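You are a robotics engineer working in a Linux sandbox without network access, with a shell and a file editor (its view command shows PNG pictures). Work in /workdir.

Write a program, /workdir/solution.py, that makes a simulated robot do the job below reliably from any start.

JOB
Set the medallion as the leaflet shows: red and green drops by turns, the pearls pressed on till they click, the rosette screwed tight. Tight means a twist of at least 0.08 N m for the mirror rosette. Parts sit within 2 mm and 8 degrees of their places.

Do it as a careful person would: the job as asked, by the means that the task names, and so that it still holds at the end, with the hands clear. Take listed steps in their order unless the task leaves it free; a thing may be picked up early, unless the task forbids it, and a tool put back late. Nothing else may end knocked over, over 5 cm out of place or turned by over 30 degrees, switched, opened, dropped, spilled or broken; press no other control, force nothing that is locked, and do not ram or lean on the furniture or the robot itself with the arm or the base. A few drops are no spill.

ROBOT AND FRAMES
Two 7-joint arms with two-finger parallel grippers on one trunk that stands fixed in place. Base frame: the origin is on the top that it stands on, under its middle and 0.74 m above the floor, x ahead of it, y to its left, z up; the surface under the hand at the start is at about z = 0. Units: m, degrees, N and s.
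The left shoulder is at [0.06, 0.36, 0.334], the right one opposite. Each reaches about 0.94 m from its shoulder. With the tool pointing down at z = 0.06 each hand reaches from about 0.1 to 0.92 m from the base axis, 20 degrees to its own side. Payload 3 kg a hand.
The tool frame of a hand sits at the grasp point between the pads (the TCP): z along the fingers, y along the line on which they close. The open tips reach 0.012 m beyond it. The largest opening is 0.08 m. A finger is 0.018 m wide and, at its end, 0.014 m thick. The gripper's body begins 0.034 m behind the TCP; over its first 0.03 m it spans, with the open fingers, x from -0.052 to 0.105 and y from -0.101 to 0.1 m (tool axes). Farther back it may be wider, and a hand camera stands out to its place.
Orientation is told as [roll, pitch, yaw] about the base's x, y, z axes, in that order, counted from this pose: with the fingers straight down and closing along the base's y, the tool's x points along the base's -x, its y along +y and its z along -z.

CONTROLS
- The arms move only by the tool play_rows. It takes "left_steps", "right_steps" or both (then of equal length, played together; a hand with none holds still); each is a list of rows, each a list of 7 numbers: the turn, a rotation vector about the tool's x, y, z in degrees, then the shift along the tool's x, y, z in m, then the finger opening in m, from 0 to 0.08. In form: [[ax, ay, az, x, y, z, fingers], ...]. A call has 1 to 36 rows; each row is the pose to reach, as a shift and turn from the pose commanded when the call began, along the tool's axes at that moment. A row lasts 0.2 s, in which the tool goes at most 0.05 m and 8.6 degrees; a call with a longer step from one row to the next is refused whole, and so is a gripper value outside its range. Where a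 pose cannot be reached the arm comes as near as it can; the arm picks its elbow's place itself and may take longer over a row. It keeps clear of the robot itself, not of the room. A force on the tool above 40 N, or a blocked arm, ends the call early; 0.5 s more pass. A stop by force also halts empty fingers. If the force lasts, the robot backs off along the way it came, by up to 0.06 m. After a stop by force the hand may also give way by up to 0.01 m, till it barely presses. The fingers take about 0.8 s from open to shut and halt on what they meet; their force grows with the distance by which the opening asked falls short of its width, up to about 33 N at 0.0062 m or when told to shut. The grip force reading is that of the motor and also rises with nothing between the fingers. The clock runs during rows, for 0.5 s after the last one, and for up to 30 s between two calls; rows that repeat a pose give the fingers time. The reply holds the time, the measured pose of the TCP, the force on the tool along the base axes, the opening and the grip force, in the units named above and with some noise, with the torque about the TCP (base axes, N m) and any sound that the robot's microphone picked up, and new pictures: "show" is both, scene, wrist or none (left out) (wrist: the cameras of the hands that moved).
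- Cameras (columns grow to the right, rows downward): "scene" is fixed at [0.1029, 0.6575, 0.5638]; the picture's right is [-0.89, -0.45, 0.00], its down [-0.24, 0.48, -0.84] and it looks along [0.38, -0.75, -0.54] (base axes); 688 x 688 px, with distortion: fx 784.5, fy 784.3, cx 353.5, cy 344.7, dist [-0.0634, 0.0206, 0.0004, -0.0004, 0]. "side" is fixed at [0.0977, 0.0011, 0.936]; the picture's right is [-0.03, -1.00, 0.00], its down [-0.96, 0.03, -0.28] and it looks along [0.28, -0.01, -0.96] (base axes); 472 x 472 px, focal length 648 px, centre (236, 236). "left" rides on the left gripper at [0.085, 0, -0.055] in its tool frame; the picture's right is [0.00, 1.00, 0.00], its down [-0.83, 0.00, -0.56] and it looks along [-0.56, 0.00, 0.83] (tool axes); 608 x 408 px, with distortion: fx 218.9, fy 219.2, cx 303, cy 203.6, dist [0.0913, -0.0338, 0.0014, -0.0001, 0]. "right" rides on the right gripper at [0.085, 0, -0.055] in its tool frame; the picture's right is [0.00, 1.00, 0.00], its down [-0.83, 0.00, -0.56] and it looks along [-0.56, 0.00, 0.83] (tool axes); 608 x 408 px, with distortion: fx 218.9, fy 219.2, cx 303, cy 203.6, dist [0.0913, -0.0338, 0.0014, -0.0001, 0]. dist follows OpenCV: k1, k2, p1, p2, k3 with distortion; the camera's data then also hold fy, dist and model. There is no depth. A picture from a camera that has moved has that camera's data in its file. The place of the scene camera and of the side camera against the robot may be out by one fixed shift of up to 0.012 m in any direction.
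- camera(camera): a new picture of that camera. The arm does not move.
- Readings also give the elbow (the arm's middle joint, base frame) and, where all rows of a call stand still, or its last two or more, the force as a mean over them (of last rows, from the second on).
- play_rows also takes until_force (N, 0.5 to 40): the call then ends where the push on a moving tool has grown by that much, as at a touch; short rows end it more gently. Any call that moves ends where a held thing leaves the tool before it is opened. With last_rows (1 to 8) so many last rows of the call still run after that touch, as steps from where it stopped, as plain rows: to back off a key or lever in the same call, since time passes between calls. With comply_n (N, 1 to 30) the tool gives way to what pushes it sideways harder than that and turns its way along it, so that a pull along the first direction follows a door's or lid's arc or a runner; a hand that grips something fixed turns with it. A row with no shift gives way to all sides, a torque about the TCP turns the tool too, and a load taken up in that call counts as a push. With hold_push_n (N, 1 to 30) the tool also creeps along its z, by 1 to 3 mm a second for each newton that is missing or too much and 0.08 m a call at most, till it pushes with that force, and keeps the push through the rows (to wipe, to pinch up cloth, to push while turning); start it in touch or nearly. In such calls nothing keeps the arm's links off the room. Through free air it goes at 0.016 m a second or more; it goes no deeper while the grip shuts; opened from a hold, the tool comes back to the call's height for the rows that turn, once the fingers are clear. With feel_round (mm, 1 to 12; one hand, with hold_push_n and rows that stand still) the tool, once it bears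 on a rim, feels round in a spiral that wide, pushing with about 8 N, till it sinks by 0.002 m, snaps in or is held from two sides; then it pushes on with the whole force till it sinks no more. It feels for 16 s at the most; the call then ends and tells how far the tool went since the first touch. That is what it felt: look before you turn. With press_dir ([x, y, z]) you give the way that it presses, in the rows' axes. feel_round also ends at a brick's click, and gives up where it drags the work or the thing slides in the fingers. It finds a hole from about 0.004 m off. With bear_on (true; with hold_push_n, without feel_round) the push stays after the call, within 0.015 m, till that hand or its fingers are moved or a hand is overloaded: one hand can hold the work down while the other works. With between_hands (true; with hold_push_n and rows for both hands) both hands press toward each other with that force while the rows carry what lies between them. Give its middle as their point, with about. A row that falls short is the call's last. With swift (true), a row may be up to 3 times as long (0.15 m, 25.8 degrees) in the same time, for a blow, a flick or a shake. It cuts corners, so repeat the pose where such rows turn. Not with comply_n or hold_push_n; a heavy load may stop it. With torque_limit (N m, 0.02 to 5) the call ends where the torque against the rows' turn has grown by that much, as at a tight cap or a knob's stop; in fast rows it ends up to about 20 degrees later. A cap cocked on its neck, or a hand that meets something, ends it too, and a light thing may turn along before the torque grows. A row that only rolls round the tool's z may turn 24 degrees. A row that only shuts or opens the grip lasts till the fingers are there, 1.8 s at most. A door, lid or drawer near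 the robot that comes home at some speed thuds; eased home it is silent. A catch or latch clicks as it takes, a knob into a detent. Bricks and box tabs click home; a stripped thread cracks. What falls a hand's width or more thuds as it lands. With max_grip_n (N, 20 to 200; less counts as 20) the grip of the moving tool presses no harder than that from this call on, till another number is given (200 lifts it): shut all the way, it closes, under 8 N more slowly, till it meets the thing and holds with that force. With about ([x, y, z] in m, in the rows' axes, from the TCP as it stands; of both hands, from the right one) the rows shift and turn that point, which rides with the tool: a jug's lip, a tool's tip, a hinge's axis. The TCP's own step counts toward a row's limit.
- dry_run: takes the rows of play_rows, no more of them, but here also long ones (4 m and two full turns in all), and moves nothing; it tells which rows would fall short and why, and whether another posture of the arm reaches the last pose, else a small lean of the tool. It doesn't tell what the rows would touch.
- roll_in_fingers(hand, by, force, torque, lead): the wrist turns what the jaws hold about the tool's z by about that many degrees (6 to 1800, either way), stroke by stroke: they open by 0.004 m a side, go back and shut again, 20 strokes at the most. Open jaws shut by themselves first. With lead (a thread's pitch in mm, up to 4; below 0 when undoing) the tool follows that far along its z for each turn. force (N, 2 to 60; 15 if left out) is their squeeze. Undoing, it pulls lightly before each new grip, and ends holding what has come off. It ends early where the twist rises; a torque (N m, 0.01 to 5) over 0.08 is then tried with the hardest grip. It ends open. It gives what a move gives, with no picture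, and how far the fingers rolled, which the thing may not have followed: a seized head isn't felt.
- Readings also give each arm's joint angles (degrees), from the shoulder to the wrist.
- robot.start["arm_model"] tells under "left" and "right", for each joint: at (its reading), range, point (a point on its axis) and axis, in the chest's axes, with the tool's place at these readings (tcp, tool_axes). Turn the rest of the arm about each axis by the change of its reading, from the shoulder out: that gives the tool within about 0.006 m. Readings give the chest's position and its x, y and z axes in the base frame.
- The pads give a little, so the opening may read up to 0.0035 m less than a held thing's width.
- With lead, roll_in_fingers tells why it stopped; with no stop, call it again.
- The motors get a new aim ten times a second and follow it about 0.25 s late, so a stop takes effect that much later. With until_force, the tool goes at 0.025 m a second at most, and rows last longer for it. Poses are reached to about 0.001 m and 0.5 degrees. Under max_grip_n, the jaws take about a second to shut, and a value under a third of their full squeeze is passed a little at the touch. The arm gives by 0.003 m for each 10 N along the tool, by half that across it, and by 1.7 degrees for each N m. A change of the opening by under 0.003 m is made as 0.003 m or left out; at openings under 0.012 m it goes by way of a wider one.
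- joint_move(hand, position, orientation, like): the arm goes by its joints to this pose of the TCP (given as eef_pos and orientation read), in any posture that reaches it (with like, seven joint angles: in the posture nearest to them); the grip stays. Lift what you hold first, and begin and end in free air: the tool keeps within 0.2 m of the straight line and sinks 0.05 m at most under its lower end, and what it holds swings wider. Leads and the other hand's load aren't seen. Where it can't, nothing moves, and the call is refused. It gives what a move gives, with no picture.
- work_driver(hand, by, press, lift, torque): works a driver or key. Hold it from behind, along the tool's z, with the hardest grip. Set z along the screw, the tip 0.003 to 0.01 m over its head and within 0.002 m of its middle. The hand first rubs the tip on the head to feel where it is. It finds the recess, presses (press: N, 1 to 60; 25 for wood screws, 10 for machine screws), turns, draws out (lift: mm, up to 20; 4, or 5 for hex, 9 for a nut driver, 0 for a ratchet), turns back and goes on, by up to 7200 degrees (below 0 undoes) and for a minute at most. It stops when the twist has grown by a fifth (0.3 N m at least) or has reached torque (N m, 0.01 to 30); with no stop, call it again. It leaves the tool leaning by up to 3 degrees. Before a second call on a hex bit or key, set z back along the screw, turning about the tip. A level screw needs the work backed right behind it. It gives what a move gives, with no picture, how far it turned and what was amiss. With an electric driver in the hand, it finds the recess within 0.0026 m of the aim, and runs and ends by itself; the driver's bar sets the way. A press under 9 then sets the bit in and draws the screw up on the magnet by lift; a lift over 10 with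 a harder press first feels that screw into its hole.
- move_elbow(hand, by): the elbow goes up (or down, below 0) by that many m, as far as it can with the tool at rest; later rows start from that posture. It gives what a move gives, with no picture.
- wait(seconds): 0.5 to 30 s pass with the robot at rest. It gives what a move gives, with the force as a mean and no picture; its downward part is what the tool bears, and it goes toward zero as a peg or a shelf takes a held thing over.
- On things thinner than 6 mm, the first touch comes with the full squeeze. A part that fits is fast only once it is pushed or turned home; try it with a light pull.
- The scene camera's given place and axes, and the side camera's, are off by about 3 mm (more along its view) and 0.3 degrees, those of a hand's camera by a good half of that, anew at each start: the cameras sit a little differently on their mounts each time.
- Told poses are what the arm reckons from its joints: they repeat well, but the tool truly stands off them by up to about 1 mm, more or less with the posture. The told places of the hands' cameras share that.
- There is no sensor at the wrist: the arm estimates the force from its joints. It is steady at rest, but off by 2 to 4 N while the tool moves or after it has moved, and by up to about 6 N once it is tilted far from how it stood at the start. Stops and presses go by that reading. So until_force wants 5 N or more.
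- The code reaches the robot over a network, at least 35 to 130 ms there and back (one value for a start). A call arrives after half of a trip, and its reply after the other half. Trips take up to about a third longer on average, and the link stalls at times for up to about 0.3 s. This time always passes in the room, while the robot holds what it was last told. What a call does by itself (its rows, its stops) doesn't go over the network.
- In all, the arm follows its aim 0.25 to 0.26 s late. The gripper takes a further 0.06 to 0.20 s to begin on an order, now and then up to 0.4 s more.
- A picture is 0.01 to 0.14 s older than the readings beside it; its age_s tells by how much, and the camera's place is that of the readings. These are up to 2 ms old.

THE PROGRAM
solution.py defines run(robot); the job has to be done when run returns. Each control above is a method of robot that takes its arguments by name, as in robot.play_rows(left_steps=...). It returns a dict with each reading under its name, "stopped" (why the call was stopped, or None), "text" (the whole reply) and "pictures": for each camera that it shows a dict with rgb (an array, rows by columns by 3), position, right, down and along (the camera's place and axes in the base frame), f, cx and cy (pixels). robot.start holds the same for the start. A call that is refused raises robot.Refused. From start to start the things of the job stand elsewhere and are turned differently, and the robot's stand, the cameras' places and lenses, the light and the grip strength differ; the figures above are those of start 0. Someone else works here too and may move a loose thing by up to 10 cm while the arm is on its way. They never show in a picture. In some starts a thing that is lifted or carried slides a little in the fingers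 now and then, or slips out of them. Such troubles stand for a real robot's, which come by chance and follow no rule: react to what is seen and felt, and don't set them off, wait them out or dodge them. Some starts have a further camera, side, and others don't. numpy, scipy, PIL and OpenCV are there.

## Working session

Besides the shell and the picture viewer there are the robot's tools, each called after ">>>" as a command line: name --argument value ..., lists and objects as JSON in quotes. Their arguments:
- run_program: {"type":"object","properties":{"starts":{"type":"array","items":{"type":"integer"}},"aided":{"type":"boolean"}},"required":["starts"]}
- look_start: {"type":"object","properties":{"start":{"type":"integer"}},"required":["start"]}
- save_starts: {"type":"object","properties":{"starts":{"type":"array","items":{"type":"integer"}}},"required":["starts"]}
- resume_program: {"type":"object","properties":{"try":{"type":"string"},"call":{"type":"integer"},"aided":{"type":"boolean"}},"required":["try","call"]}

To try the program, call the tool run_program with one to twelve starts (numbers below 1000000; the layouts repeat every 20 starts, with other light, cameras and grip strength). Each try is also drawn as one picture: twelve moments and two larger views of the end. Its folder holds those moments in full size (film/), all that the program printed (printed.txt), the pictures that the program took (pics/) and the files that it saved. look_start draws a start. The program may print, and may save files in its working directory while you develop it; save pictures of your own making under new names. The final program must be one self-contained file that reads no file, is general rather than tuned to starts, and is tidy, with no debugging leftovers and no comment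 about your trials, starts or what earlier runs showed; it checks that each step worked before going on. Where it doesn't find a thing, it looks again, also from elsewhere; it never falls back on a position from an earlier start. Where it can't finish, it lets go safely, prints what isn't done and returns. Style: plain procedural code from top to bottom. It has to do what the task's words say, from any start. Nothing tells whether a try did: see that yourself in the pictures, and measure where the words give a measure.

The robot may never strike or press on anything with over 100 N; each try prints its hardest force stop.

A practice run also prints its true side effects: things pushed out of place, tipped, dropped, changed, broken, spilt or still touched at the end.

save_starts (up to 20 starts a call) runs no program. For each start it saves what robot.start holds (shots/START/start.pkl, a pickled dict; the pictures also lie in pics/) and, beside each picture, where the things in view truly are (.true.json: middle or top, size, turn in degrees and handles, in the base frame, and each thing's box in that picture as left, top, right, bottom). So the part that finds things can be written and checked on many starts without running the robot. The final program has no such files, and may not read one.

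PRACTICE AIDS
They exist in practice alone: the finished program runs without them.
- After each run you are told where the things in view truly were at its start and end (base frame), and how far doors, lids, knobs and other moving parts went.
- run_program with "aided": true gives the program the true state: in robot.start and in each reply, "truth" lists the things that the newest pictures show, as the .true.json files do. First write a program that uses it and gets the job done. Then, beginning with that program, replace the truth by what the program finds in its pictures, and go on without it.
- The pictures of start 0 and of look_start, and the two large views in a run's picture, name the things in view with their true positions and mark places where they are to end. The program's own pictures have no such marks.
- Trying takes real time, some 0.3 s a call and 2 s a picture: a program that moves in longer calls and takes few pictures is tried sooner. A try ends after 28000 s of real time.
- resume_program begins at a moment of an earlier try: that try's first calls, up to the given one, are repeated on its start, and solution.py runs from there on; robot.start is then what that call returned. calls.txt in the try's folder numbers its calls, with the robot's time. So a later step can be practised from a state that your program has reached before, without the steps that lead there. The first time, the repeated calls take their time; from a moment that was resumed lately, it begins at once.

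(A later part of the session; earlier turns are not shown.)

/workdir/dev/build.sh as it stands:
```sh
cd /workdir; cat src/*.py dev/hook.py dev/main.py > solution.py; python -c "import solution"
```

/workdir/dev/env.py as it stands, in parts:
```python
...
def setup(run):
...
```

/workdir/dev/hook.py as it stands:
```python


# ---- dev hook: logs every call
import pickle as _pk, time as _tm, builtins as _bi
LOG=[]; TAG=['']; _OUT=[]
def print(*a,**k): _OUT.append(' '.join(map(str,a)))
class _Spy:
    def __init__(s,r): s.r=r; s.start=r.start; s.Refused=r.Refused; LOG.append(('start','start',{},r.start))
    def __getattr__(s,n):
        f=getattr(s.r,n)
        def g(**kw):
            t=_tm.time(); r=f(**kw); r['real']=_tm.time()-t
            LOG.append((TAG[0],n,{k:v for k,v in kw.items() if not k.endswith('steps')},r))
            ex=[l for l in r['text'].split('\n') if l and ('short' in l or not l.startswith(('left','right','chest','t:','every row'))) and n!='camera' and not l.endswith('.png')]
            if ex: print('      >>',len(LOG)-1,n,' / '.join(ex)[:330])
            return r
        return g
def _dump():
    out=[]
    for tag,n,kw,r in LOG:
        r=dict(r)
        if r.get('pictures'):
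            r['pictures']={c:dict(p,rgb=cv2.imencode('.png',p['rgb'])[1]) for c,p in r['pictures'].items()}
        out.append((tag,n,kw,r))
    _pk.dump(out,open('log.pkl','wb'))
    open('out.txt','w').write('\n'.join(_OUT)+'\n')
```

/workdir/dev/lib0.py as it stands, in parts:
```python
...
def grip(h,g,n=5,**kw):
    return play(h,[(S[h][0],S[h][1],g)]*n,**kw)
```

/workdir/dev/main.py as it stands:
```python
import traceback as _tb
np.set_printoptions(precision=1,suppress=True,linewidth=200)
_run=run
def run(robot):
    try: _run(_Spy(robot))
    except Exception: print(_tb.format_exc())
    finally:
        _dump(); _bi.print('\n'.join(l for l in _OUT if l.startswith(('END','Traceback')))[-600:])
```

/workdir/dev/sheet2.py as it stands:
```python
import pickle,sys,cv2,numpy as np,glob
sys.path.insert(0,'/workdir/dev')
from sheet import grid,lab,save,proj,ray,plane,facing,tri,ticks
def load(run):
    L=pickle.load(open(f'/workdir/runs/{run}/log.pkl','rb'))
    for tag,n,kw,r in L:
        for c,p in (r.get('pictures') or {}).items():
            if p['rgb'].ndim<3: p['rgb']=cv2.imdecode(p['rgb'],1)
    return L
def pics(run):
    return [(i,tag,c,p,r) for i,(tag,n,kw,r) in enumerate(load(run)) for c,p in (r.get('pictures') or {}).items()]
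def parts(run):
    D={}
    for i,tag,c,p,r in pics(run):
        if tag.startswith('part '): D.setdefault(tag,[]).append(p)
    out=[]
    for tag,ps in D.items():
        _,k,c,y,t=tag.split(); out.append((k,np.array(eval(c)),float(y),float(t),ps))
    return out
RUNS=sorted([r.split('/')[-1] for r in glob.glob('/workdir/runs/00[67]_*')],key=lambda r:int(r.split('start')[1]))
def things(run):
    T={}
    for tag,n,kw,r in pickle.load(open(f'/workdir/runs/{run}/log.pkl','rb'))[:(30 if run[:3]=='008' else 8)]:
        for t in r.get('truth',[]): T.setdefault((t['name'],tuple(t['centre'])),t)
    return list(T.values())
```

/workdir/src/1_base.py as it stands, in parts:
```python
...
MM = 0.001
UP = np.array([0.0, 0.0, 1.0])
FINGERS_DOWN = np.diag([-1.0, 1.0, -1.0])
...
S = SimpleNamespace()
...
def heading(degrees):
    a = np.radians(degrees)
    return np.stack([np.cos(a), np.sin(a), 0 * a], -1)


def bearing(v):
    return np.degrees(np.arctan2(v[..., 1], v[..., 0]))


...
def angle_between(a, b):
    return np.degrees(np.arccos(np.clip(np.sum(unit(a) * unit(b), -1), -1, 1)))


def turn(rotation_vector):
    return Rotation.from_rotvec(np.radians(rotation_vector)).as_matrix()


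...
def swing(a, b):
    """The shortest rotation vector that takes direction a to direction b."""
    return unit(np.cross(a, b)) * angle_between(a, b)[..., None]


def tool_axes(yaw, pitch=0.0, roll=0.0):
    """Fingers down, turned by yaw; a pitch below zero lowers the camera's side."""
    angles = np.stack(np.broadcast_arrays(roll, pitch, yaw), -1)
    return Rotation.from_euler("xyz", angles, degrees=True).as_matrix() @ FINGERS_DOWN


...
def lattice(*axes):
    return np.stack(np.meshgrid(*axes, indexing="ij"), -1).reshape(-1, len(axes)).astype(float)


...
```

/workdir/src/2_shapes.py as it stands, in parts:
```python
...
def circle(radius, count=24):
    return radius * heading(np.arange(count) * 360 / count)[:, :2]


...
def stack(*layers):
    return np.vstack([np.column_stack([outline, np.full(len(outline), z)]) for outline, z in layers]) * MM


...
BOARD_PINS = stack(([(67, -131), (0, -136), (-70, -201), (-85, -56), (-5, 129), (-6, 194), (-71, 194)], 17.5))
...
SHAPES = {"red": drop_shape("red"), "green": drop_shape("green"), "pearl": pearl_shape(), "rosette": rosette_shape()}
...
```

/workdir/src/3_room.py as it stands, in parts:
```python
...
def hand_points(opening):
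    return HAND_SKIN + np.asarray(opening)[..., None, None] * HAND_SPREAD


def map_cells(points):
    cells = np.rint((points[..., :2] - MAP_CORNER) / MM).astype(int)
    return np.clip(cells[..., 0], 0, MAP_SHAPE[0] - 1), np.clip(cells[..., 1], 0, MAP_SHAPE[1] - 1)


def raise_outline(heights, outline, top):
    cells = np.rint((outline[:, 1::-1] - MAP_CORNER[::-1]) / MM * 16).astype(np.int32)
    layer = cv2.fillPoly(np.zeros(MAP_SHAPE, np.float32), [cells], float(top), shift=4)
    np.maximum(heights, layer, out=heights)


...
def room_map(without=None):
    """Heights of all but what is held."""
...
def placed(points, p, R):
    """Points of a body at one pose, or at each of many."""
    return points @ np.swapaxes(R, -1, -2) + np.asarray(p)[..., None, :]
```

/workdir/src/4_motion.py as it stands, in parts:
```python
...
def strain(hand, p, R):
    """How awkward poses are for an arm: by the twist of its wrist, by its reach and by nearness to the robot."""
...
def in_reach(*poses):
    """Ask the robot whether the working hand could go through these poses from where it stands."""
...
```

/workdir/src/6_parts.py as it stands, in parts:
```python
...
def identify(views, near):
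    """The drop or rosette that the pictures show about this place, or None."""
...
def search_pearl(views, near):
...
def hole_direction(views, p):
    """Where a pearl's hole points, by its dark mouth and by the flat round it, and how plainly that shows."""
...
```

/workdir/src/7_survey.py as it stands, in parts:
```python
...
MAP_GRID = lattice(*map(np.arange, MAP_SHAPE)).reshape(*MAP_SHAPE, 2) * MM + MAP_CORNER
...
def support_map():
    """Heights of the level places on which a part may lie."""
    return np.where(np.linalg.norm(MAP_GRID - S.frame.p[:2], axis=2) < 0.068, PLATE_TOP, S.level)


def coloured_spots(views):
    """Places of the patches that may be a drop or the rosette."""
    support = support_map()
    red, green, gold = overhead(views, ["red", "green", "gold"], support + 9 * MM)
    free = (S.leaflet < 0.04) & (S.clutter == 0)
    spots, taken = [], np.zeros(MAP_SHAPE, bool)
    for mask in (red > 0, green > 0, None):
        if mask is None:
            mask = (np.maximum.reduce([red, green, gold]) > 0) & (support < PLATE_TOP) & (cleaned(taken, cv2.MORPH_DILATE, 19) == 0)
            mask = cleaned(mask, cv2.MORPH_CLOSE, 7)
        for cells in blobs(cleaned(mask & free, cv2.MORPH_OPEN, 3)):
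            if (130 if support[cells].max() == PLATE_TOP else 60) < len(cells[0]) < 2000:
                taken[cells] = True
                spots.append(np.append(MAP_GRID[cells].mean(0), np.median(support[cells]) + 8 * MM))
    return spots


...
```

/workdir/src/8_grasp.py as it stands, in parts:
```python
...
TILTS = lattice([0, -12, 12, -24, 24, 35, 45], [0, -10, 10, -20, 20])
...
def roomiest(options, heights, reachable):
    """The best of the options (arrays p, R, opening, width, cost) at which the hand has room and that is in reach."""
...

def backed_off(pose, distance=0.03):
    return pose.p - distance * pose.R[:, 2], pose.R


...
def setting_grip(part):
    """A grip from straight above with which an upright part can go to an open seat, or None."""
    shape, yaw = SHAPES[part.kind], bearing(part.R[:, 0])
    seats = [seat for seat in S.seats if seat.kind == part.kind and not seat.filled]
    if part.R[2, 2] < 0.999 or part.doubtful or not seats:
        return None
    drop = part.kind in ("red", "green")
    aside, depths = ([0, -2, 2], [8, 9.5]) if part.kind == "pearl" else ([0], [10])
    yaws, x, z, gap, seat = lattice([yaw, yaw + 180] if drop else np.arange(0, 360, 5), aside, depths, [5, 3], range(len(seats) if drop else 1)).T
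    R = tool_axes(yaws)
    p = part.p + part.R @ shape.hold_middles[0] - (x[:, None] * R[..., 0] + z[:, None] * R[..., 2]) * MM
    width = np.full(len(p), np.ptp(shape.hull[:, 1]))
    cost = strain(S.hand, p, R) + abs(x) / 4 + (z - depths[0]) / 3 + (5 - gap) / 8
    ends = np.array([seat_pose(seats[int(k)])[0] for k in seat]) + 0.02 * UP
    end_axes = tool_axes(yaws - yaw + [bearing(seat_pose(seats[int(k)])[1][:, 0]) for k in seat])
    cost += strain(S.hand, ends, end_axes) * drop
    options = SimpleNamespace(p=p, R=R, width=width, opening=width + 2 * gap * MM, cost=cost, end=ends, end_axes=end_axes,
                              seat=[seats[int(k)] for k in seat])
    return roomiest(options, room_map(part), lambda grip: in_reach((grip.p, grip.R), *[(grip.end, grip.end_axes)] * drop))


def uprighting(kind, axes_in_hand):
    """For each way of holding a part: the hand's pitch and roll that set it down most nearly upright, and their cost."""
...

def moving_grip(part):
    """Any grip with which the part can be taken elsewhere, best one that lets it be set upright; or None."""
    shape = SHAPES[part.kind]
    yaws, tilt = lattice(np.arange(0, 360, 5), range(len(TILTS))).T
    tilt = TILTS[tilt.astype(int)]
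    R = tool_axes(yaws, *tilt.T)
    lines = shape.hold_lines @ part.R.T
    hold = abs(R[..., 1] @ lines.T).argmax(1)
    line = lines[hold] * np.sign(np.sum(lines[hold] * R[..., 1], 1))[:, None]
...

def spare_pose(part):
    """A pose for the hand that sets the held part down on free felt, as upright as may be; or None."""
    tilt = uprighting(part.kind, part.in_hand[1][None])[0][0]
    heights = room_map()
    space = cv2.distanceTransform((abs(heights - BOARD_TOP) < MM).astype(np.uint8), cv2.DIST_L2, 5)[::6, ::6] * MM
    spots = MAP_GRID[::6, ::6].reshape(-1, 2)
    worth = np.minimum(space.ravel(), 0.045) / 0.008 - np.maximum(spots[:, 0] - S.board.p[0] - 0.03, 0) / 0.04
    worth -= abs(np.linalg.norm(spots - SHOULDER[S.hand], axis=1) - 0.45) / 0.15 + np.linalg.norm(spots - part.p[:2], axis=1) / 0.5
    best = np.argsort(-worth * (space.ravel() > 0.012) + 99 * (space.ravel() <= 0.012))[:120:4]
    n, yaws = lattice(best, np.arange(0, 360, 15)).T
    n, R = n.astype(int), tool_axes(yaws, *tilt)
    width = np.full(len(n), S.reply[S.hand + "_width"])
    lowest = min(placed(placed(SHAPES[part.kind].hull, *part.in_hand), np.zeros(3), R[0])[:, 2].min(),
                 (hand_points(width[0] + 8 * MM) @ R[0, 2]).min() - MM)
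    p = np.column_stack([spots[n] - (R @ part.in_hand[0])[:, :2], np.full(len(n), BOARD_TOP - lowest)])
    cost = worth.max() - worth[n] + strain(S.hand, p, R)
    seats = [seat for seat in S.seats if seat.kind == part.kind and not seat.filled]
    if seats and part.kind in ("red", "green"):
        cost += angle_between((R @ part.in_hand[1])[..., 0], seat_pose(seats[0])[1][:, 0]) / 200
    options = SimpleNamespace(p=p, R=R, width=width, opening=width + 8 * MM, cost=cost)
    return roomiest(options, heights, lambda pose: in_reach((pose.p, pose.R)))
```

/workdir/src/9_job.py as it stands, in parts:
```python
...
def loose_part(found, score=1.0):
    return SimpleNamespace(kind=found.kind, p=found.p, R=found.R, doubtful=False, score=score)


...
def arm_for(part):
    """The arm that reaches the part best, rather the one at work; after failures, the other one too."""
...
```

```bash
cd /workdir; python - <<'E'
s=open('src/8_grasp.py').read()
a=s.index("def moving_grip"); b=s.index("def spare_pose")
s=s[:a]+'''def extent(points, mask):
    """The least and the greatest y of the points that the mask picks."""
    return np.stack([np.where(mask, points[..., 1], 1).min(-1), np.where(mask, points[..., 1], -1).max(-1)], -1)


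def moving_grip(part):
    """Any grip with which the part can be taken elsewhere, best one that lets it be set upright; or None.

    As the jaws shut they turn the part till the line that it is held on runs from pad to pad.
    """
    shape = SHAPES[part.kind]
    yaws, tilt = lattice(np.arange(0, 360, 5), range(len(TILTS))).T
    tilt = TILTS[tilt.astype(int)]
    R = tool_axes(yaws, *tilt.T)
    lines = shape.hold_lines @ part.R.T
    hold = (abs(R[..., 1] @ lines.T) + 0.15 * (np.arange(len(lines)) == 0) * (len(lines) < 5)).argmax(1)
    line = lines[hold] * np.sign(np.sum(lines[hold] * R[..., 1], 1))[:, None]
    askew = angle_between(line, R[..., 1])
    loose = R.swapaxes(1, 2) @ part.R
    gripped = R.swapaxes(1, 2) @ turn(swing(line, R[..., 1])) @ part.R
    setting_tilt, cost = uprighting(part.kind, gripped)
    cost += (askew / 20) ** 2 + (abs(tilt) / [120, 30]).sum(1) + (abs(shape.hold_lines[hold, 2]) > 0.99)

    edges = (shape.ridges[:, :3] - shape.hold_middles[hold, None]).astype(np.float32)
    before, after = [edges @ axes.swapaxes(1, 2).astype(np.float32) for axes in (loose, gripped)]
    width = np.ptp(after[..., 1], axis=1)
    downward = -tool_axes(0, *setting_tilt.T)[:, 2]
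    part_depth = np.einsum("nj,nkj->nk", downward, after).max(1)
    tip_depth = np.einsum("nj,nkj->nk", downward, hand_points(width)[:, HAND_SKIN[:, 2] > 0.011]).max(1)
    middles = part.p + shape.hold_middles[hold] @ part.R.T
    options = []
    for x, z in lattice([0, -2.5, 2.5, -5, 5], [3, 5, 6.5, 8, 9.5]) * MM:
        between = abs(before[..., 0] + x) < 10.5 * MM
        span = extent(before, between)
        on_pads = extent(after, (abs(after[..., 0] + x) < 7.5 * MM) & (after[..., 2] + z < 10.5 * MM))
        missed = np.diff(span - extent(before, between & (before[..., 2] + z < 11 * MM)))[:, 0] + width - np.diff(on_pads)[:, 0]
        inside = np.array([x, 0, z])
        p = middles - np.einsum("nij,nj->ni", R, inside - np.outer(span.sum(1), [0, 0.5, 0]))
        fall = np.maximum(tip_depth + MM - part_depth - downward @ inside, 0)
        total = cost + strain(S.hand, p, R) + (x / 0.005) ** 2 + max(z - 0.007, 0) / 0.004 + (fall / 3 + missed * 2) / MM
        place = inside - np.einsum("nij,nj->ni", gripped, shape.hold_middles[hold])
        options += [(p, R, width, np.diff(span)[:, 0] + 2 * gap, total + extra, place, gripped) for gap, extra in ((0.004, 0), (0.002, 0.5))]
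    names = "p", "R", "width", "opening", "cost", "part_place", "part_axes"
    options = SimpleNamespace(**{name: np.concatenate(values) for name, values in zip(names, zip(*options))})
    options.seat = [None] * len(options.p)
    return roomiest(options, map_about(part), lambda grip: in_reach((grip.p, grip.R)))


'''+s[b:]
s=s.replace("room_map(part), lambda grip: in_reach((grip.p, grip.R), *","map_about(part), lambda grip: in_reach((grip.p, grip.R), *")
s=s.replace('''def backed_off(''','''def map_about(part):
    """The map without the part, lowered if the part is seen to lie lower than the map allows."""
    corners = placed(SHAPES[part.kind].hull, part.p, part.R)
    lowest = corners[corners[:, 2].argmin()]
    return room_map(part) + np.clip(lowest[2] - support_map()[map_cells(lowest)], -2 * MM, 0)


def backed_off(''')
open('src/8_grasp.py','w').write(s)
s=open('src/7_survey.py').read()
s=s.replace("free = (S.leaflet < 0.04) & (S.clutter == 0)","free = (S.leaflet < 0.04) & (S.clutter == 0) & (abs(MAP_GRID[..., 0] - 0.38) < 0.26)")
open('src/7_survey.py','w').write(s)
E
cd dev; cat > t10.py <<'E'
from env import *
import env; env.in_reach=lambda *a: True
print({k:len(SHAPES[k].ridges) for k in SHAPES})
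for run in sh.RUNS:
    L=list(setup(run)); T=sh.things(run); lf=[t for t in T if 'leaflet' in t['name']][0]; yaw=lf['yaw']+90
    foot=np.array(lf['centre'])*[1,1,0]-0.0977*heading(yaw)
    S.board=SimpleNamespace(p=np.array([0.355,S.frame.p[1],0]),R=np.eye(3))
    behind, along = np.moveaxis((MAP_GRID - foot[:2]) @ turn(UP * yaw)[:2, :2], -1, 0)
    S.fixtures=np.maximum(S.fixtures,np.where(abs(along) < 0.213, np.clip((behind + MM) * 1.732, 0, 0.28), 0).astype(np.float32))
    for pin in placed(BOARD_PINS, S.board.p, S.board.R): raise_outline(S.fixtures, pin[:2] + circle(2.5 * MM), pin[2])
    S.failures=[]; S.hand='right'; TT=[]
    for k,c,y,t,V6 in L:
        f=search_pearl(V6,c) if k=='pearl' else identify(V6[:3],c)
        if f is None: continue
        if k=='pearl' and t>3: f.R=turn(swing(-UP,hole_direction(V6,f.p)[0]))
        S.parts.append(loose_part(f)); TT.append(t)
    print(run)
    for q,tt in zip(S.parts,TT):
        S.hand=arm_for(q); t=time.time(); g=setting_grip(q); t1=time.time()
        if g is None or g.cost>2:
            s=f"{q.kind[:3]} {(q.p*1e3).round()} t{angle_between(q.R[:,2],UP):.0f} y{bearing(q.R[:,0]):.0f} {S.hand[0]} dir {g and round(g.cost,1)}"
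            m=moving_grip(q); s+=f" move {m and round(m.cost,1)} {time.time()-t1:.0f}s"
            if m:
                s+=f" {Rotation.from_matrix(m.R @ FINGERS_DOWN).as_euler('xyz', degrees=True).round()} {(m.part_place*1e3).round()} w{m.width*1e3:.0f}/{m.opening*1e3:.0f}"
                q.in_hand=m.part_place,m.part_axes; S.held=q; S.reply={S.hand+'_width':m.width}; o=spare_pose(q); S.held=None
                s+=f" -> tilt {angle_between((o.R@m.part_axes)[:,2],UP):.0f}"
            print('  ',s.replace('.]',']').replace('. ',' ').replace('  ',' ').replace('  ',' '))
E
python t10.py
```

```text
{'red': 799, 'green': 799, 'pearl': 936, 'rosette': 1464}
006_start0
   pea [228 -76 6] t58 y0 l dir None move 3.6 3s [ 0 12 180] [ 5 0 10] w15/24 -> tilt 22
   gre [490 5 6] t0 y-130 l dir None move 3.7 7s [ 0 0 -10] [ 3 -0 6] w28/34 -> tilt 0
   red [364 81 16] t0 y-108 l dir None move 0.4 1s [ 0 0 160] [-0 -0 6] w28/36 -> tilt 0
   red [ 482 -186 12] t40 y22 r dir None move 2.0 2s [0 0 0] [7 0 4] w17/25 -> tilt 15
   ros [ 487 -131 15] t63 y49 r dir None move 2.6 3s [0 0 5] [5 0 8] w36/45 -> tilt 38
007_start1
   gre [ 323 -242 11] t28 y-92 l dir None move 1.1 1s [ 0 12 -95] [ 6 -0 6] w17/26 -> tilt 3
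   gre [500 51 5] t92 y114 l dir None move 8.6 9s [0 0 5] [-5 0 7] w28/36 -> tilt 70
   red [224 -21 11] t31 y-178 l dir None move 0.9 1s [ 0 12 -175] [8 0 6] w17/25 -> tilt 3
007_start3
   pea [ 247 -290 5] t0 y-0 l dir 6.2 move 3.2 6s [ 0 -12 -100] [ 5 0 10] w16/24 -> tilt 3
   gre [488 33 6] t0 y39 l dir None move 2.6 4s [ 0 0 15] [ 8 -0 7] w17/25 -> tilt 0
   red [ 487 -182 11] t26 y163 r dir None move 1.2 1s [ 0 12 -5] [-5 -0 10] w17/25 -> tilt 3
   gre [ 483 -102 11] t45 y-52 r dir None move 4.3 5s [10 0 15] [2 0 8] w28/35 -> tilt 20
   pea [192 198 6] t57 y15 r dir None move 1.4 1s [ 0 -24 170] [ 0 0 10] w16/24 -> tilt 12
007_start6
   red [483 201 12] t32 y178 l dir None move 0.6 1s [0 0 0] [-4 -0 10] w17/25 -> tilt 7
   ros [ 488 -124 15] t62 y21 l dir None move 2.1 3s [ 0 12 0] [ 2 -0 10] w36/45 -> tilt 25
   red [457 -53 16] t0 y58 l dir None move 0.4 1s [ 0 0 -35] [ 0 -0 6] w28/36 -> tilt 0
   gre [491 -2 6] t0 y69 l dir None move 1.3 1s [ 0 0 -10] [ 2 -0 6] w28/36 -> tilt 0
006_start7
   gre [494 162 6] t92 y-87 l dir None move 5.3 2s [0 0 0] [-0 0 7] w28/35 -> tilt 67
   red [ 482 -251 13] t36 y-1 r dir None move 0.8 1s [0 0 0] [8 0 4] w17/25 -> tilt 11
   gre [485 -58 6] t93 y-95 r dir None move 6.3 4s [0 0 0] [ 2 -0 7] w28/36 -> tilt 69
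006_start8
   red [ 500 -245 4] t176 y101 r dir None move 7.2 1s [ -0 -24 10] [ 0 0 10] w28/36 -> tilt 110
   ros [ 488 -186 15] t62 y76 r dir None move 1.7 3s [ 0 12 0] [ 4 0 10] w36/45 -> tilt 25
   pea [227 148 5] t0 y0 r dir 6.6 move 1.8 10s [ 0 0 180] [5 0 8] w15/24 -> tilt 5
006_start9
   pea [219 -64 6] t141 y176 l dir None move 6.0 2s [ 0 24 -175] [0 0 8] w16/24 -> tilt 92
   red [469 95 15] t0 y58 l dir None move 0.5 1s [ 0 0 -25] [ 0 -0 6] w28/36 -> tilt 0
   gre [ 482 -105 12] t40 y-2 r dir None move 1.0 1s [0 0 0] [7 0 4] w17/25 -> tilt 15
007_start11
   pea [199 -79 6] t56 y-16 l dir None move 1.3 1s [ 0 -24 -135] [ 0 0 10] w16/24 -> tilt 15
   gre [215 8 6] t0 y-8 l dir 2.5 move 0.5 1s [ 0 0 180] [-3 0 7] w17/25 -> tilt 0
   red [484 138 11] t41 y-58 l dir None move 2.7 4s [10 0 20] [-0 -0 9] w28/36 -> tilt 14
   red [ 489 -148 7] t0 y64 r dir None move 2.0 3s [ 0 0 -5] [ 2 -0 6] w28/35 -> tilt 0
007_start12
   pea [ 267 -288 5] t0 y-0 l dir 8.1 move 2.5 8s [ 0 -12 -90] [ 5 0 10] w16/24 -> tilt 4
   gre [ 471 -219 17] t0 y92 r dir None move 0.4 1s [0 0 5] [ 0 -0 6] w28/36 -> tilt 0
   pea [200 201 7] t141 y84 r dir None move 5.3 1s [ 0 -24 125] [-2 0 10] w15/24 -> tilt 72
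007_start14
   red [512 117 4] t94 y-83 l dir None move 6.7 5s [ 0 35 -175] [-5 0 9] w28/36 -> tilt 34
   red [ 465 -144 16] t0 y178 l dir None move 2.9 4s [ 0 24 -115] [-2 0 9] w28/35 -> tilt 4
   gre [ 468 -111 16] t0 y-1 l dir None move 2.8 4s [ 0 12 -155] [-8 -0 8] w17/26 -> tilt 2
   pea [295 326 7] t125 y-46 r dir None move 4.7 1s [ 0 -24 75] [-2 0 10] w16/24 -> tilt 57
007_start17
   gre [496 51 5] t93 y79 l dir None move 6.7 4s [ 0 0 -10] [-0 -0 7] w28/35 -> tilt 68
   gre [ 465 -237 16] t0 y124 r dir None move 0.3 1s [ 0 0 35] [0 0 6] w28/36 -> tilt 0
   ros [ 517 -130 17] t141 y5 r dir None move 7.9 6s [ 0 -12 0] [-0 -0 3] w36/45 -> tilt 128
007_start18
   pea [ 316 -294 6] t61 y-19 l dir None move 4.6 3s [ 10 0 -90] [ 2 0 10] w16/24 -> tilt 29
   gre [ 225 -258 6] t0 y-98 l dir None move 1.4 2s [ 0 0 180] [2 0 6] w28/36 -> tilt 0
   red [ 349 -168 16] t0 y-179 l dir None move 0.3 1s [ 0 0 -90] [-0 -0 6] w28/36 -> tilt 0
   gre [490 1 6] t0 y75 l dir None move 0.9 1s [ 0 0 -5] [ 2 -0 6] w28/36 -> tilt 0
   gre [468 163 16] t0 y101 l dir None move 0.4 1s [ 0 0 10] [ 0 -0 6] w28/36 -> tilt 0
   ros [ 488 -179 13] t56 y-45 r dir None move 1.1 3s [ 0 12 0] [ 4 0 10] w37/45 -> tilt 19
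   red [464 -95 16] t0 y93 r dir None move 0.4 1s [0 0 5] [-0 0 6] w28/36 -> tilt 0
   red [311 154 16] t0 y-124 r dir None move 0.2 1s [ 0 0 145] [ 0 -0 6] w28/36 -> tilt 0
```

```bash
cd /workdir; sed -i 's/^def _dump/def _dump/' dev/hook.py; bash dev/build.sh; wc -l solution.py
```

```text
1507 solution.py
```

>>> run_program --starts '[45,50,59,40]'

```text
start 45: the program ran to its end; ended at 150 s after 70 calls; force stops 0; side effects: none; picture: runs/009_start45/film.png
truly, at the start (base frame, m): red drop stone middle [0.395, 0.087, 0.017], turned -5.0 degrees; green drop stone middle [0.372, -0.322, 0.007], turned -71.0 degrees; red drop stone middle [0.219, 0.146, 0.007], turned 98.0 degrees; green drop stone middle [0.463, 0.087, 0.017], turned 50.0 degrees; red drop stone middle [0.392, -0.243, 0.017], turned 164.0 degrees; green drop stone middle [0.491, -0.162, 0.007], turned 91.0 degrees; half drilled pearl middle [0.398, 0.171, 0.017], turned -129.0 degrees; half drilled pearl middle [0.352, 0.09, 0.017], turned 90.0 degrees; half drilled pearl middle [0.271, 0.182, 0.017], turned 33.0 degrees; half drilled pearl middle [0.359, -0.145, 0.017], turned 42.0 degrees; half drilled pearl middle [0.278, -0.301, 0.007], turned 65.0 degrees; half drilled pearl middle [0.275, -0.127, 0.017], turned 62.0 degrees; mirror rosette middle [0.467, -0.227, 0.022], turned 60.0 degrees; medallion leaflet middle [0.615, -0.069, 0.133], turned -90.0 degrees; reel holder middle [0.53, 0.34, 0.023], turned -90.0 degrees; medallion frame middle [0.37, -0.04, 0.026], turned -90.0 degrees
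truly, at the end (base frame, m): red drop stone middle [0.396, -0.025, 0.041], turned 28.0 degrees; green drop stone middle [0.372, -0.322, 0.007], turned -71.0 degrees; red drop stone middle [0.219, 0.146, 0.007], turned 98.0 degrees; green drop stone middle [0.463, 0.087, 0.017], turned 50.0 degrees; red drop stone middle [0.345, -0.025, 0.041], turned 149.0 degrees; green drop stone middle [0.491, -0.162, 0.007], turned 91.0 degrees; half drilled pearl middle [0.398, 0.171, 0.017], turned -129.0 degrees; half drilled pearl middle [0.352, 0.09, 0.017], turned 90.0 degrees; half drilled pearl middle [0.271, 0.182, 0.017], turned 33.0 degrees; half drilled pearl middle [0.359, -0.145, 0.017], turned 42.0 degrees; half drilled pearl middle [0.278, -0.301, 0.007], turned 65.0 degrees; half drilled pearl middle [0.275, -0.127, 0.017], turned 62.0 degrees; mirror rosette middle [0.467, -0.227, 0.022], turned 60.0 degrees; pearl thread middle [0.408, 0.413, 0.005]; teal end bead middle [0.335, 0.511, 0.01], turned 90.0 degrees; blue setting board middle [0.355, -0.04, 0.009], turned -90.0 degrees
s_at(part) + (arm_for(part) != S.hand) * 0.5 - 2 * min(part.score, 0.3) / 0.3)
  File "solution.py", line 1439, in <lambda>
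    return min(parts, default=None, key=lambda part: failures_at(part) + (arm_for(part) != S.hand) * 0.5 - 2 * min(part.score, 0.3) / 0.3)
                                                                          ~~~~~~~^^^^^^
  File "solution.py", line 1383, in arm_for
    return arms[failures_at(part) % 3 == 2 and trouble(arms[1]) < 3]
           ~~~~^^^^^^^^^^^^^^^^^^^^^^^^^^^^^^^^^^^^^^^^^^^^^^^^^^^^^
TypeError: list indices must be integers or slices, not numpy.bool

start 50: the program ran to its end; ended at 0 s after 1 calls; force stops 0; side effects: none; picture: runs/009_start50/film.png
truly, at the start (base frame, m): red drop stone middle [0.433, 0.062, 0.017], turned -109.0 degrees; green drop stone middle [0.328, -0.331, 0.007], turned -117.0 degrees; red drop stone middle [0.264, 0.152, 0.017], turned -9.0 degrees; green drop stone middle [0.356, -0.139, 0.017], turned 162.0 degrees; red drop stone middle [0.466, -0.171, 0.017], turned -77.0 degrees; green drop stone middle [0.345, -0.243, 0.017], turned 30.0 degrees; half drilled pearl middle [0.353, 0.179, 0.017], turned 164.0 degrees; half drilled pearl middle [0.36, 0.057, 0.017], turned -169.0 degrees; half drilled pearl middle [0.266, 0.219, 0.007], turned 143.0 degrees; half drilled pearl middle [0.355, -0.175, 0.017], turned 90.0 degrees; half drilled pearl middle [0.237, -0.22, 0.017], turned 7.0 degrees; half drilled pearl middle [0.256, -0.126, 0.017], turned -153.0 degrees; mirror rosette middle [0.423, -0.17, 0.022], turned 90.0 degrees; medallion leaflet middle [0.598, -0.018, 0.133], turned -91.0 degrees; reel holder middle [0.53, 0.34, 0.023], turned -90.0 degrees; medallion frame middle [0.37, -0.04, 0.026], turned -90.0 degrees
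truly, at the end (base frame, m): red drop stone middle [0.433, 0.062, 0.017], turned -109.0 degrees; green drop stone middle [0.328, -0.331, 0.007], turned -117.0 degrees; red drop stone middle [0.264, 0.152, 0.017], turned -9.0 degrees; green drop stone middle [0.356, -0.139, 0.017], turned 162.0 degrees; red drop stone middle [0.466, -0.171, 0.017], turned -77.0 degrees; green drop stone middle [0.345, -0.243, 0.017], turned 30.0 degrees; half drilled pearl middle [0.353, 0.179, 0.017], turned 164.0 degrees; half drilled pearl middle [0.36, 0.057, 0.017], turned -169.0 degrees; half drilled pearl middle [0.266, 0.219, 0.007], turned 143.0 degrees; half drilled pearl middle [0.355, -0.175, 0.017], turned 90.0 degrees; half drilled pearl middle [0.237, -0.22, 0.017], turned 7.0 degrees; half drilled pearl middle [0.256, -0.126, 0.017], turned -153.0 degrees; mirror rosette middle [0.423, -0.17, 0.022], turned 90.0 degrees; medallion leaflet middle [0.598, -0.018, 0.133], turned -91.0 degrees; reel holder middle [0.53, 0.34, 0.023], turned -90.0 degrees; medallion frame middle [0.37, -0.04, 0.026], turned -90.0 degrees
 "solution.py", line 304, in play
    S.reply = S.robot.play_rows(**{hand + "_steps": rows_for(hand, batch, S.opening[hand])}, **options)
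              ~~~~~~~~~~~~~~~~~^^^^^^^^^^^^^^^^^^^^^^^^^^^^^^^^^^^^^^^^^^^^^^^^^^^^^^^^^^^^^^^^^^^^^^^^
  File "solution.py", line 1485, in g
    t=_tm.time(); r=f(**kw); r['real']=_tm.time()-t
                    ~^^^^^^
           ~~~~~~~~~~~~^^
Refused: 0.0801 is not a number from 0 to 0.08

start 59: the program ran to its end; ended at 0 s after 1 calls; force stops 0; side effects: none; picture: runs/009_start59/film.png
truly, at the start (base frame, m): red drop stone middle [0.474, 0.109, 0.017], turned -156.0 degrees; green drop stone middle [0.327, -0.339, 0.007], turned 106.0 degrees; red drop stone middle [0.265, 0.006, 0.017], turned -73.0 degrees; green drop stone middle [0.46, 0.176, 0.017], turned -57.0 degrees; red drop stone middle [0.488, -0.252, 0.007], turned -71.0 degrees; green drop stone middle [0.491, -0.097, 0.007], turned -48.0 degrees; half drilled pearl middle [0.35, 0.155, 0.017], turned 90.0 degrees; half drilled pearl middle [0.368, 0.089, 0.017], turned -13.0 degrees; half drilled pearl middle [0.317, 0.117, 0.017], turned -110.0 degrees; half drilled pearl middle [0.355, -0.175, 0.017], turned 90.0 degrees; half drilled pearl middle [0.226, -0.24, 0.007], turned -69.0 degrees; half drilled pearl middle [0.236, -0.129, 0.017], turned -12.0 degrees; mirror rosette middle [0.422, -0.222, 0.022], turned -150.0 degrees; medallion frame middle [0.37, -0.04, 0.026], turned -90.0 degrees; blue setting board middle [0.355, -0.04, 0.009], turned -90.0 degrees; medallion leaflet middle [0.622, -0.034, 0.133], turned -91.0 degrees
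truly, at the end (base frame, m): red drop stone middle [0.474, 0.109, 0.017], turned -156.0 degrees; green drop stone middle [0.327, -0.339, 0.007], turned 106.0 degrees; red drop stone middle [0.265, 0.006, 0.017], turned -73.0 degrees; green drop stone middle [0.46, 0.176, 0.017], turned -57.0 degrees; red drop stone middle [0.488, -0.252, 0.007], turned -71.0 degrees; green drop stone middle [0.491, -0.097, 0.007], turned -48.0 degrees; half drilled pearl middle [0.35, 0.155, 0.017], turned 90.0 degrees; half drilled pearl middle [0.368, 0.089, 0.017], turned -13.0 degrees; half drilled pearl middle [0.317, 0.117, 0.017], turned -110.0 degrees; half drilled pearl middle [0.355, -0.175, 0.017], turned 90.0 degrees; half drilled pearl middle [0.226, -0.24, 0.007], turned -69.0 degrees; half drilled pearl middle [0.236, -0.129, 0.017], turned -12.0 degrees; mirror rosette middle [0.422, -0.222, 0.022], turned -150.0 degrees; medallion frame middle [0.37, -0.04, 0.026], turned -90.0 degrees; blue setting board middle [0.355, -0.04, 0.009], turned -90.0 degrees; medallion leaflet middle [0.622, -0.034, 0.133], turned -91.0 degrees
 "solution.py", line 304, in play
    S.reply = S.robot.play_rows(**{hand + "_steps": rows_for(hand, batch, S.opening[hand])}, **options)
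              ~~~~~~~~~~~~~~~~~^^^^^^^^^^^^^^^^^^^^^^^^^^^^^^^^^^^^^^^^^^^^^^^^^^^^^^^^^^^^^^^^^^^^^^^^
  File "solution.py", line 1485, in g
    t=_tm.time(); r=f(**kw); r['real']=_tm.time()-t
                    ~^^^^^^
           ~~~~~~~~~~~~^^
Refused: 0.0801 is not a number from 0 to 0.08

start 40: the program ran to its end; ended at 1214 s after 728 calls; force stops 0; side effects: none; picture: runs/009_start40/film.png
truly, at the start (base frame, m): red drop stone middle [0.365, 0.08, 0.017], turned -108.0 degrees; green drop stone middle [0.236, 0.154, 0.017], turned -5.0 degrees; red drop stone middle [0.481, 0.259, 0.007], turned 149.0 degrees; green drop stone middle [0.491, 0.004, 0.007], turned -130.0 degrees; red drop stone middle [0.482, -0.186, 0.013], turned 22.0 degrees; green drop stone middle [0.375, -0.245, 0.017], turned 179.0 degrees; half drilled pearl middle [0.362, 0.162, 0.017], turned 72.0 degrees; half drilled pearl middle [0.4, 0.106, 0.017], turned 6.0 degrees; half drilled pearl middle [0.296, 0.238, 0.007], turned -54.0 degrees; half drilled pearl middle [0.404, -0.193, 0.017], turned -30.0 degrees; half drilled pearl middle [0.276, -0.211, 0.017], turned 148.0 degrees; half drilled pearl middle [0.228, -0.076, 0.007], turned -87.0 degrees; mirror rosette middle [0.486, -0.13, 0.015], turned 14.0 degrees; medallion leaflet middle [0.619, -0.057, 0.133], turned -90.0 degrees; reel holder middle [0.53, 0.34, 0.023], turned -90.0 degrees; medallion frame middle [0.37, -0.04, 0.026], turned -90.0 degrees
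truly, at the end (base frame, m): red drop stone middle [0.37, -0.067, 0.041], turned -91.0 degrees; green drop stone middle [0.395, -0.053, 0.041], turned -30.0 degrees; red drop stone middle [0.395, -0.024, 0.041], turned 30.0 degrees; green drop stone middle [0.344, -0.053, 0.041], turned -151.0 degrees; red drop stone middle [0.345, -0.024, 0.041], turned 149.0 degrees; green drop stone middle [0.37, -0.009, 0.041], turned 90.0 degrees; half drilled pearl middle [0.344, 0.008, 0.043], turned -6.0 degrees; half drilled pearl middle [0.343, -0.084, 0.043], turned -57.0 degrees; half drilled pearl middle [0.282, 0.042, 0.017], turned -34.0 degrees; half drilled pearl middle [0.396, -0.084, 0.043], turned -5.0 degrees; half drilled pearl middle [0.397, 0.008, 0.043], turned 102.0 degrees; half drilled pearl middle [0.227, -0.076, 0.007], turned -86.0 degrees; mirror rosette middle [0.487, -0.13, 0.014], turned 15.0 degrees; pearl thread middle [0.408, 0.413, 0.005]; teal end bead middle [0.335, 0.511, 0.01], turned 90.0 degrees; reel holder middle [0.53, 0.34, 0.023], turned -90.0 degrees
solution.py:840: RuntimeWarning: invalid value encountered in scalar divide
  return np.sum((values - common) ** 2 * weight) / np.sum(values ** 2 * weight * (weight.sum(0) > 1))
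s_at(part) + (arm_for(part) != S.hand) * 0.5 - 2 * min(part.score, 0.3) / 0.3)
  File "solution.py", line 1439, in <lambda>
    return min(parts, default=None, key=lambda part: failures_at(part) + (arm_for(part) != S.hand) * 0.5 - 2 * min(part.score, 0.3) / 0.3)
                                                                          ~~~~~~~^^^^^^
  File "solution.py", line 1383, in arm_for
    return arms[failures_at(part) % 3 == 2 and trouble(arms[1]) < 3]
           ~~~~^^^^^^^^^^^^^^^^^^^^^^^^^^^^^^^^^^^^^^^^^^^^^^^^^^^^^
TypeError: list indices must be integers or slices, not numpy.bool
```

```bash
cd /workdir; wc -l src/*; cut -c1-230 runs/009_start40/out.txt | head -150
```

```text
   80 src/1_base.py
  116 src/2_shapes.py
   81 src/3_room.py
  132 src/4_motion.py
  183 src/5_sight.py
  160 src/6_parts.py
  157 src/7_survey.py
  153 src/8_grasp.py
  411 src/9_job.py
 1473 total
      >> 1 play_rows the left wrist leant on something, up to 58 N / stops so far: 1 / stopped in row 10 (left hand): the arm was blocked; the commanded pose is now the measured one
      >> 2 play_rows the left wrist leant on something, up to 24 N / stops so far: 2 / stopped in row 2 (left hand): the arm was blocked (hand on something outside); the commanded pose is now the measured one
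      >> 3 joint_move the left wrist leant on something, up to 22 N / stops so far: 3 / stopped (left hand): the arm was blocked; the commanded pose is now the measured one
      >> 4 play_rows the left wrist leant on something, up to 6 N / stops so far: 3
      >> 5 play_rows stops so far: 3
      >> 6 play_rows stops so far: 3
      >> 7 play_rows stops so far: 3
      >> 8 play_rows stops so far: 3
      >> 9 play_rows stops so far: 3
      >> 10 play_rows stops so far: 3
      >> 11 play_rows stops so far: 3
      >> 12 play_rows stops so far: 3
      >> 13 play_rows stops so far: 3
      >> 14 play_rows stops so far: 3
      >> 15 play_rows stops so far: 3
      >> 16 play_rows stops so far: 3
      >> 17 play_rows stops so far: 3
      >> 18 play_rows stops so far: 3
      >> 19 play_rows stops so far: 3
      >> 20 play_rows stops so far: 3
survey [ 0.4 -0.   0. ] [('red', [364.0, 81.0, 16.0], 0, 1.0), ('red', [480.0, 259.0, 6.0], 0, 1.0), ('red', [481.0, -189.0, 6.0], 62, 1.0), ('green', [374.0, -245.0, 17.0], 0, 1.0), ('green', [235.0, 154.0, 16.0], 0, 1.0), ('gree
== 56.6 left red [363.8  81.3  16.4]
      >> 21 play_rows stops so far: 3
      >> 22 play_rows stops so far: 3
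      >> 23 play_rows stops so far: 3
  seen red [364.1  80.7  16.6] tilt 0.0 yaw -107.47567957589173 198.68251456201935
  costs None 0.38808679513893546
  plan False 0.39 [364.1  80.7  22.6] [  0.   0. 165.] 0.03599303
      >> 25 play_rows stops so far: 3
      >> 26 play_rows stops so far: 3
      >> 27 play_rows stops so far: 3
      >> 28 play_rows stops so far: 3
      >> 29 play_rows stops so far: 3
  grip [-0.1 -0.  -0.5] width 0.027 0.02795
      >> 30 play_rows stops so far: 3
      >> 32 play_rows stops so far: 3
      >> 33 play_rows stops so far: 3 / stopped in row 9 (left hand): the force on the tool changed by as much as was asked; the commanded pose now lies on the row's line, as far along as the tool got
  down [ 0.5 -0.8  0.1] [305.9  66.   23. ] [0.0, 0.1, -179.9] tilt 0.09999997963754326
      >> 34 play_rows stops so far: 3
      >> 35 play_rows stops so far: 3
== 91.9 left red [306.6  65.2  16.6]
      >> 36 play_rows stops so far: 3
      >> 37 play_rows stops so far: 3
      >> 38 play_rows stops so far: 3
  seen red [306.3  65.5  16.5] tilt 0.0 yaw -93.25045087451639 231.66106680959027
  plan True 0.15 [306.   60.   27.5] [  0.    0.  -93.3] 0.026807420031723816
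      >> 40 play_rows stops so far: 3
      >> 41 play_rows stops so far: 3
      >> 42 play_rows stops so far: 3
      >> 43 play_rows stops so far: 3
      >> 44 play_rows stops so far: 3
  grip [-0.7  0.1 -0.4] width 0.0152 0.016807420031723818
    in hand [ 6.8 -0.2 11.6] moved [ 0.5 -0.2  0.2] [-0.   0.   1.3] 0.72
      >> 45 play_rows stops so far: 3
      >> 46 play_rows stops so far: 3
    in hand [ 6.9 -0.2 11.6] moved [ 0.2 -0.   0. ] [ 0.  -0.  -0.9] 0.75
  frame 0.84 [ 0.1  0.2 -0. ] -0.08170755231695136
      >> 47 play_rows stops so far: 3
      >> 48 play_rows stops so far: 3
      >> 49 play_rows stops so far: 3
      >> 50 play_rows stops so far: 3
  lowered [[-0.1, -0.4, -0.4], [-0.0, 0.9, -0.3], [0.2, -0.5, 0.1]] [-0.1  0.2  0.3] height -0.3 [-0.6, 0.1, 1.8]
      >> 51 play_rows stops so far: 3
      >> 52 play_rows stops so far: 3
      >> 53 play_rows stops so far: 3
      >> 54 play_rows stops so far: 3
      >> 55 play_rows stops so far: 3
  frame 0.840063435922268 [369.1 -39.6  34. ] -0.09160558910549058
  home? red -90 [ 0.7  0.2 -0. ] [-5.  2. -0.] 0.62 [np.True_, np.True_, np.True_]
== 121.7 left red [479.9 259.5   6.3]
      >> 56 play_rows stops so far: 3
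      >> 57 play_rows stops so far: 3
      >> 58 play_rows stops so far: 3
  seen red [480.5 258.7   6.1] tilt 0.0 yaw 149.1953969166702 197.41085075328803
  costs None 0.8731300619213014
  plan False 0.87 [480.9 259.4  13.9] [   0.   12. -115.] 0.03596851
      >> 60 play_rows stops so far: 3
      >> 61 play_rows stops so far: 3
      >> 62 play_rows stops so far: 3
      >> 63 play_rows stops so far: 3
      >> 64 play_rows stops so far: 3
  grip [-0.1  0.   0.3] width 0.0266 0.02795
      >> 65 play_rows stops so far: 3
      >> 67 play_rows stops so far: 3
      >> 68 play_rows stops so far: 3 / stopped in row 9 (left hand): the force on the tool changed by as much as was asked; the commanded pose now lies on the row's line, as far along as the tool got
  down [ 0.2 -0.1 -0.3] [306.7  65.2  24.4] [-0.1, 10.1, 135.2] tilt 1.902532969480362
      >> 69 play_rows stops so far: 3
      >> 70 play_rows stops so far: 3
== 152.2 left red [306.2  65.8  16.6]
      >> 71 play_rows stops so far: 3
      >> 72 play_rows stops so far: 3
      >> 73 play_rows stops so far: 3
  seen red [305.7  66.1  16.3] tilt 0.0 yaw 39.50382845220672 177.18235099530602
  plan True 0.13 [309.9  69.6  27.3] [   0.     0.  -140.5] 0.026807420031723816
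      >> 75 play_rows stops so far: 3
      >> 76 play_rows stops so far: 3
      >> 77 play_rows stops so far: 3
      >> 78 play_rows stops so far: 3
      >> 79 play_rows stops so far: 3
  grip [-0.5  0.5 -0.1] width 0.0152 0.016807420031723818
    in hand [-5.  -0.4 11.1] moved [ 0.  -0.4  0. ] [ 0.  -0.  -0.8] 0.72
      >> 80 play_rows stops so far: 3
      >> 81 play_rows stops so far: 3
    in hand [-4.9 -0.3 11. ] moved [ 0.1  0.1 -0. ] [0.  0.  0.5] 0.75
  frame 0.85 [0.1 0.3 0.4] -0.02588535573303741
      >> 82 play_rows stops so far: 3
      >> 83 play_rows stops so far: 3
      >> 84 play_rows stops so far: 3
      >> 85 play_rows stops so far: 3
  lowered [[0.3, -0.9, 0.3], [-0.4, -0.2, -0.5], [0.3, 0.7, 0.8]] [0.2 0.  0.8] height -0.8 [-2.2, 0.8, 1.3]
      >> 86 play_rows stops so far: 3
      >> 87 play_rows stops so far: 3
      >> 88 play_rows stops so far: 3
      >> 89 play_rows stops so far: 3
      >> 90 play_rows stops so far: 3
  frame 0.8371688304782616 [369.3 -39.5  34.4] -0.03911901784347653
  home? red 30 [ 0.3  0.2 -0.4] [-8. -2.  1.] 0.68 [np.True_, np.True_, np.True_]
      >> 91 play_rows stops so far: 3
== 187.6 right red [ 481.1 -188.9    5.9]
      >> 92 play_rows stops so far: 3
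      >> 93 play_rows stops so far: 3
      >> 94 play_rows stops so far: 3
  seen red [ 481.8 -185.2   12.5] tilt 40.87384587023734 yaw 22.415152296157828 228.64376882356672
  costs None 2.098143604660117
  plan False 2.1 [ 488.9 -183.4   16.2] [0. 0. 5.] 0.024858676
      >> 96 play_rows stops so far: 3
      >> 97 play_rows stops so far: 3
      >> 98 play_rows stops so far: 3
      >> 99 play_rows stops so far: 3
      >> 100 play_rows stops so far: 3
  grip [-0.1 -0.6 -0.1] width 0.0155 0.01680742
      >> 101 play_rows stops so far: 3
      >> 103 play_rows stops so far: 3
      >> 104 play_rows stops so far: 3 / stopped in row 9 (right hand): the force on the tool changed by as much as was asked; the commanded pose now lies on the row's line, as far along as the tool got
  down [ 0.3 -0.1 -0.5] [282.9  54.6  26.3] [-0.2, -25.1, -179.9] tilt 15.732508414687764
      >> 105 play_rows stops so far: 3
      >> 106 play_rows stops so far: 3
== 223.9 right red [288.3  53.9  19.3]
      >> 107 play_rows stops so far: 3
      >> 108 play_rows stops so far: 3
      >> 109 play_rows stops so far: 3
  seen red [290.6  56.4  16.3] tilt 0.0 yaw -165.1324469178614 157.13589568272022
  plan True 0.23 [285.3  55.   27.3] [   0.     0.  -165.1] 0.026807420031723816
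      >> 111 play_rows stops so far: 3
      >> 112 play_rows stops so far: 3
      >> 113 play_rows stops so far: 3
      >> 114 play_rows stops so far: 3
      >> 115 play_rows stops so far: 3
  grip [0.5 0.2 0.4] width 0.0152 0.016807420031723818
    in hand [ 5.1 -0.2 10.7] moved [ 0.1 -0.2  0. ] [-0.   0.  -0.9] 0.69
```

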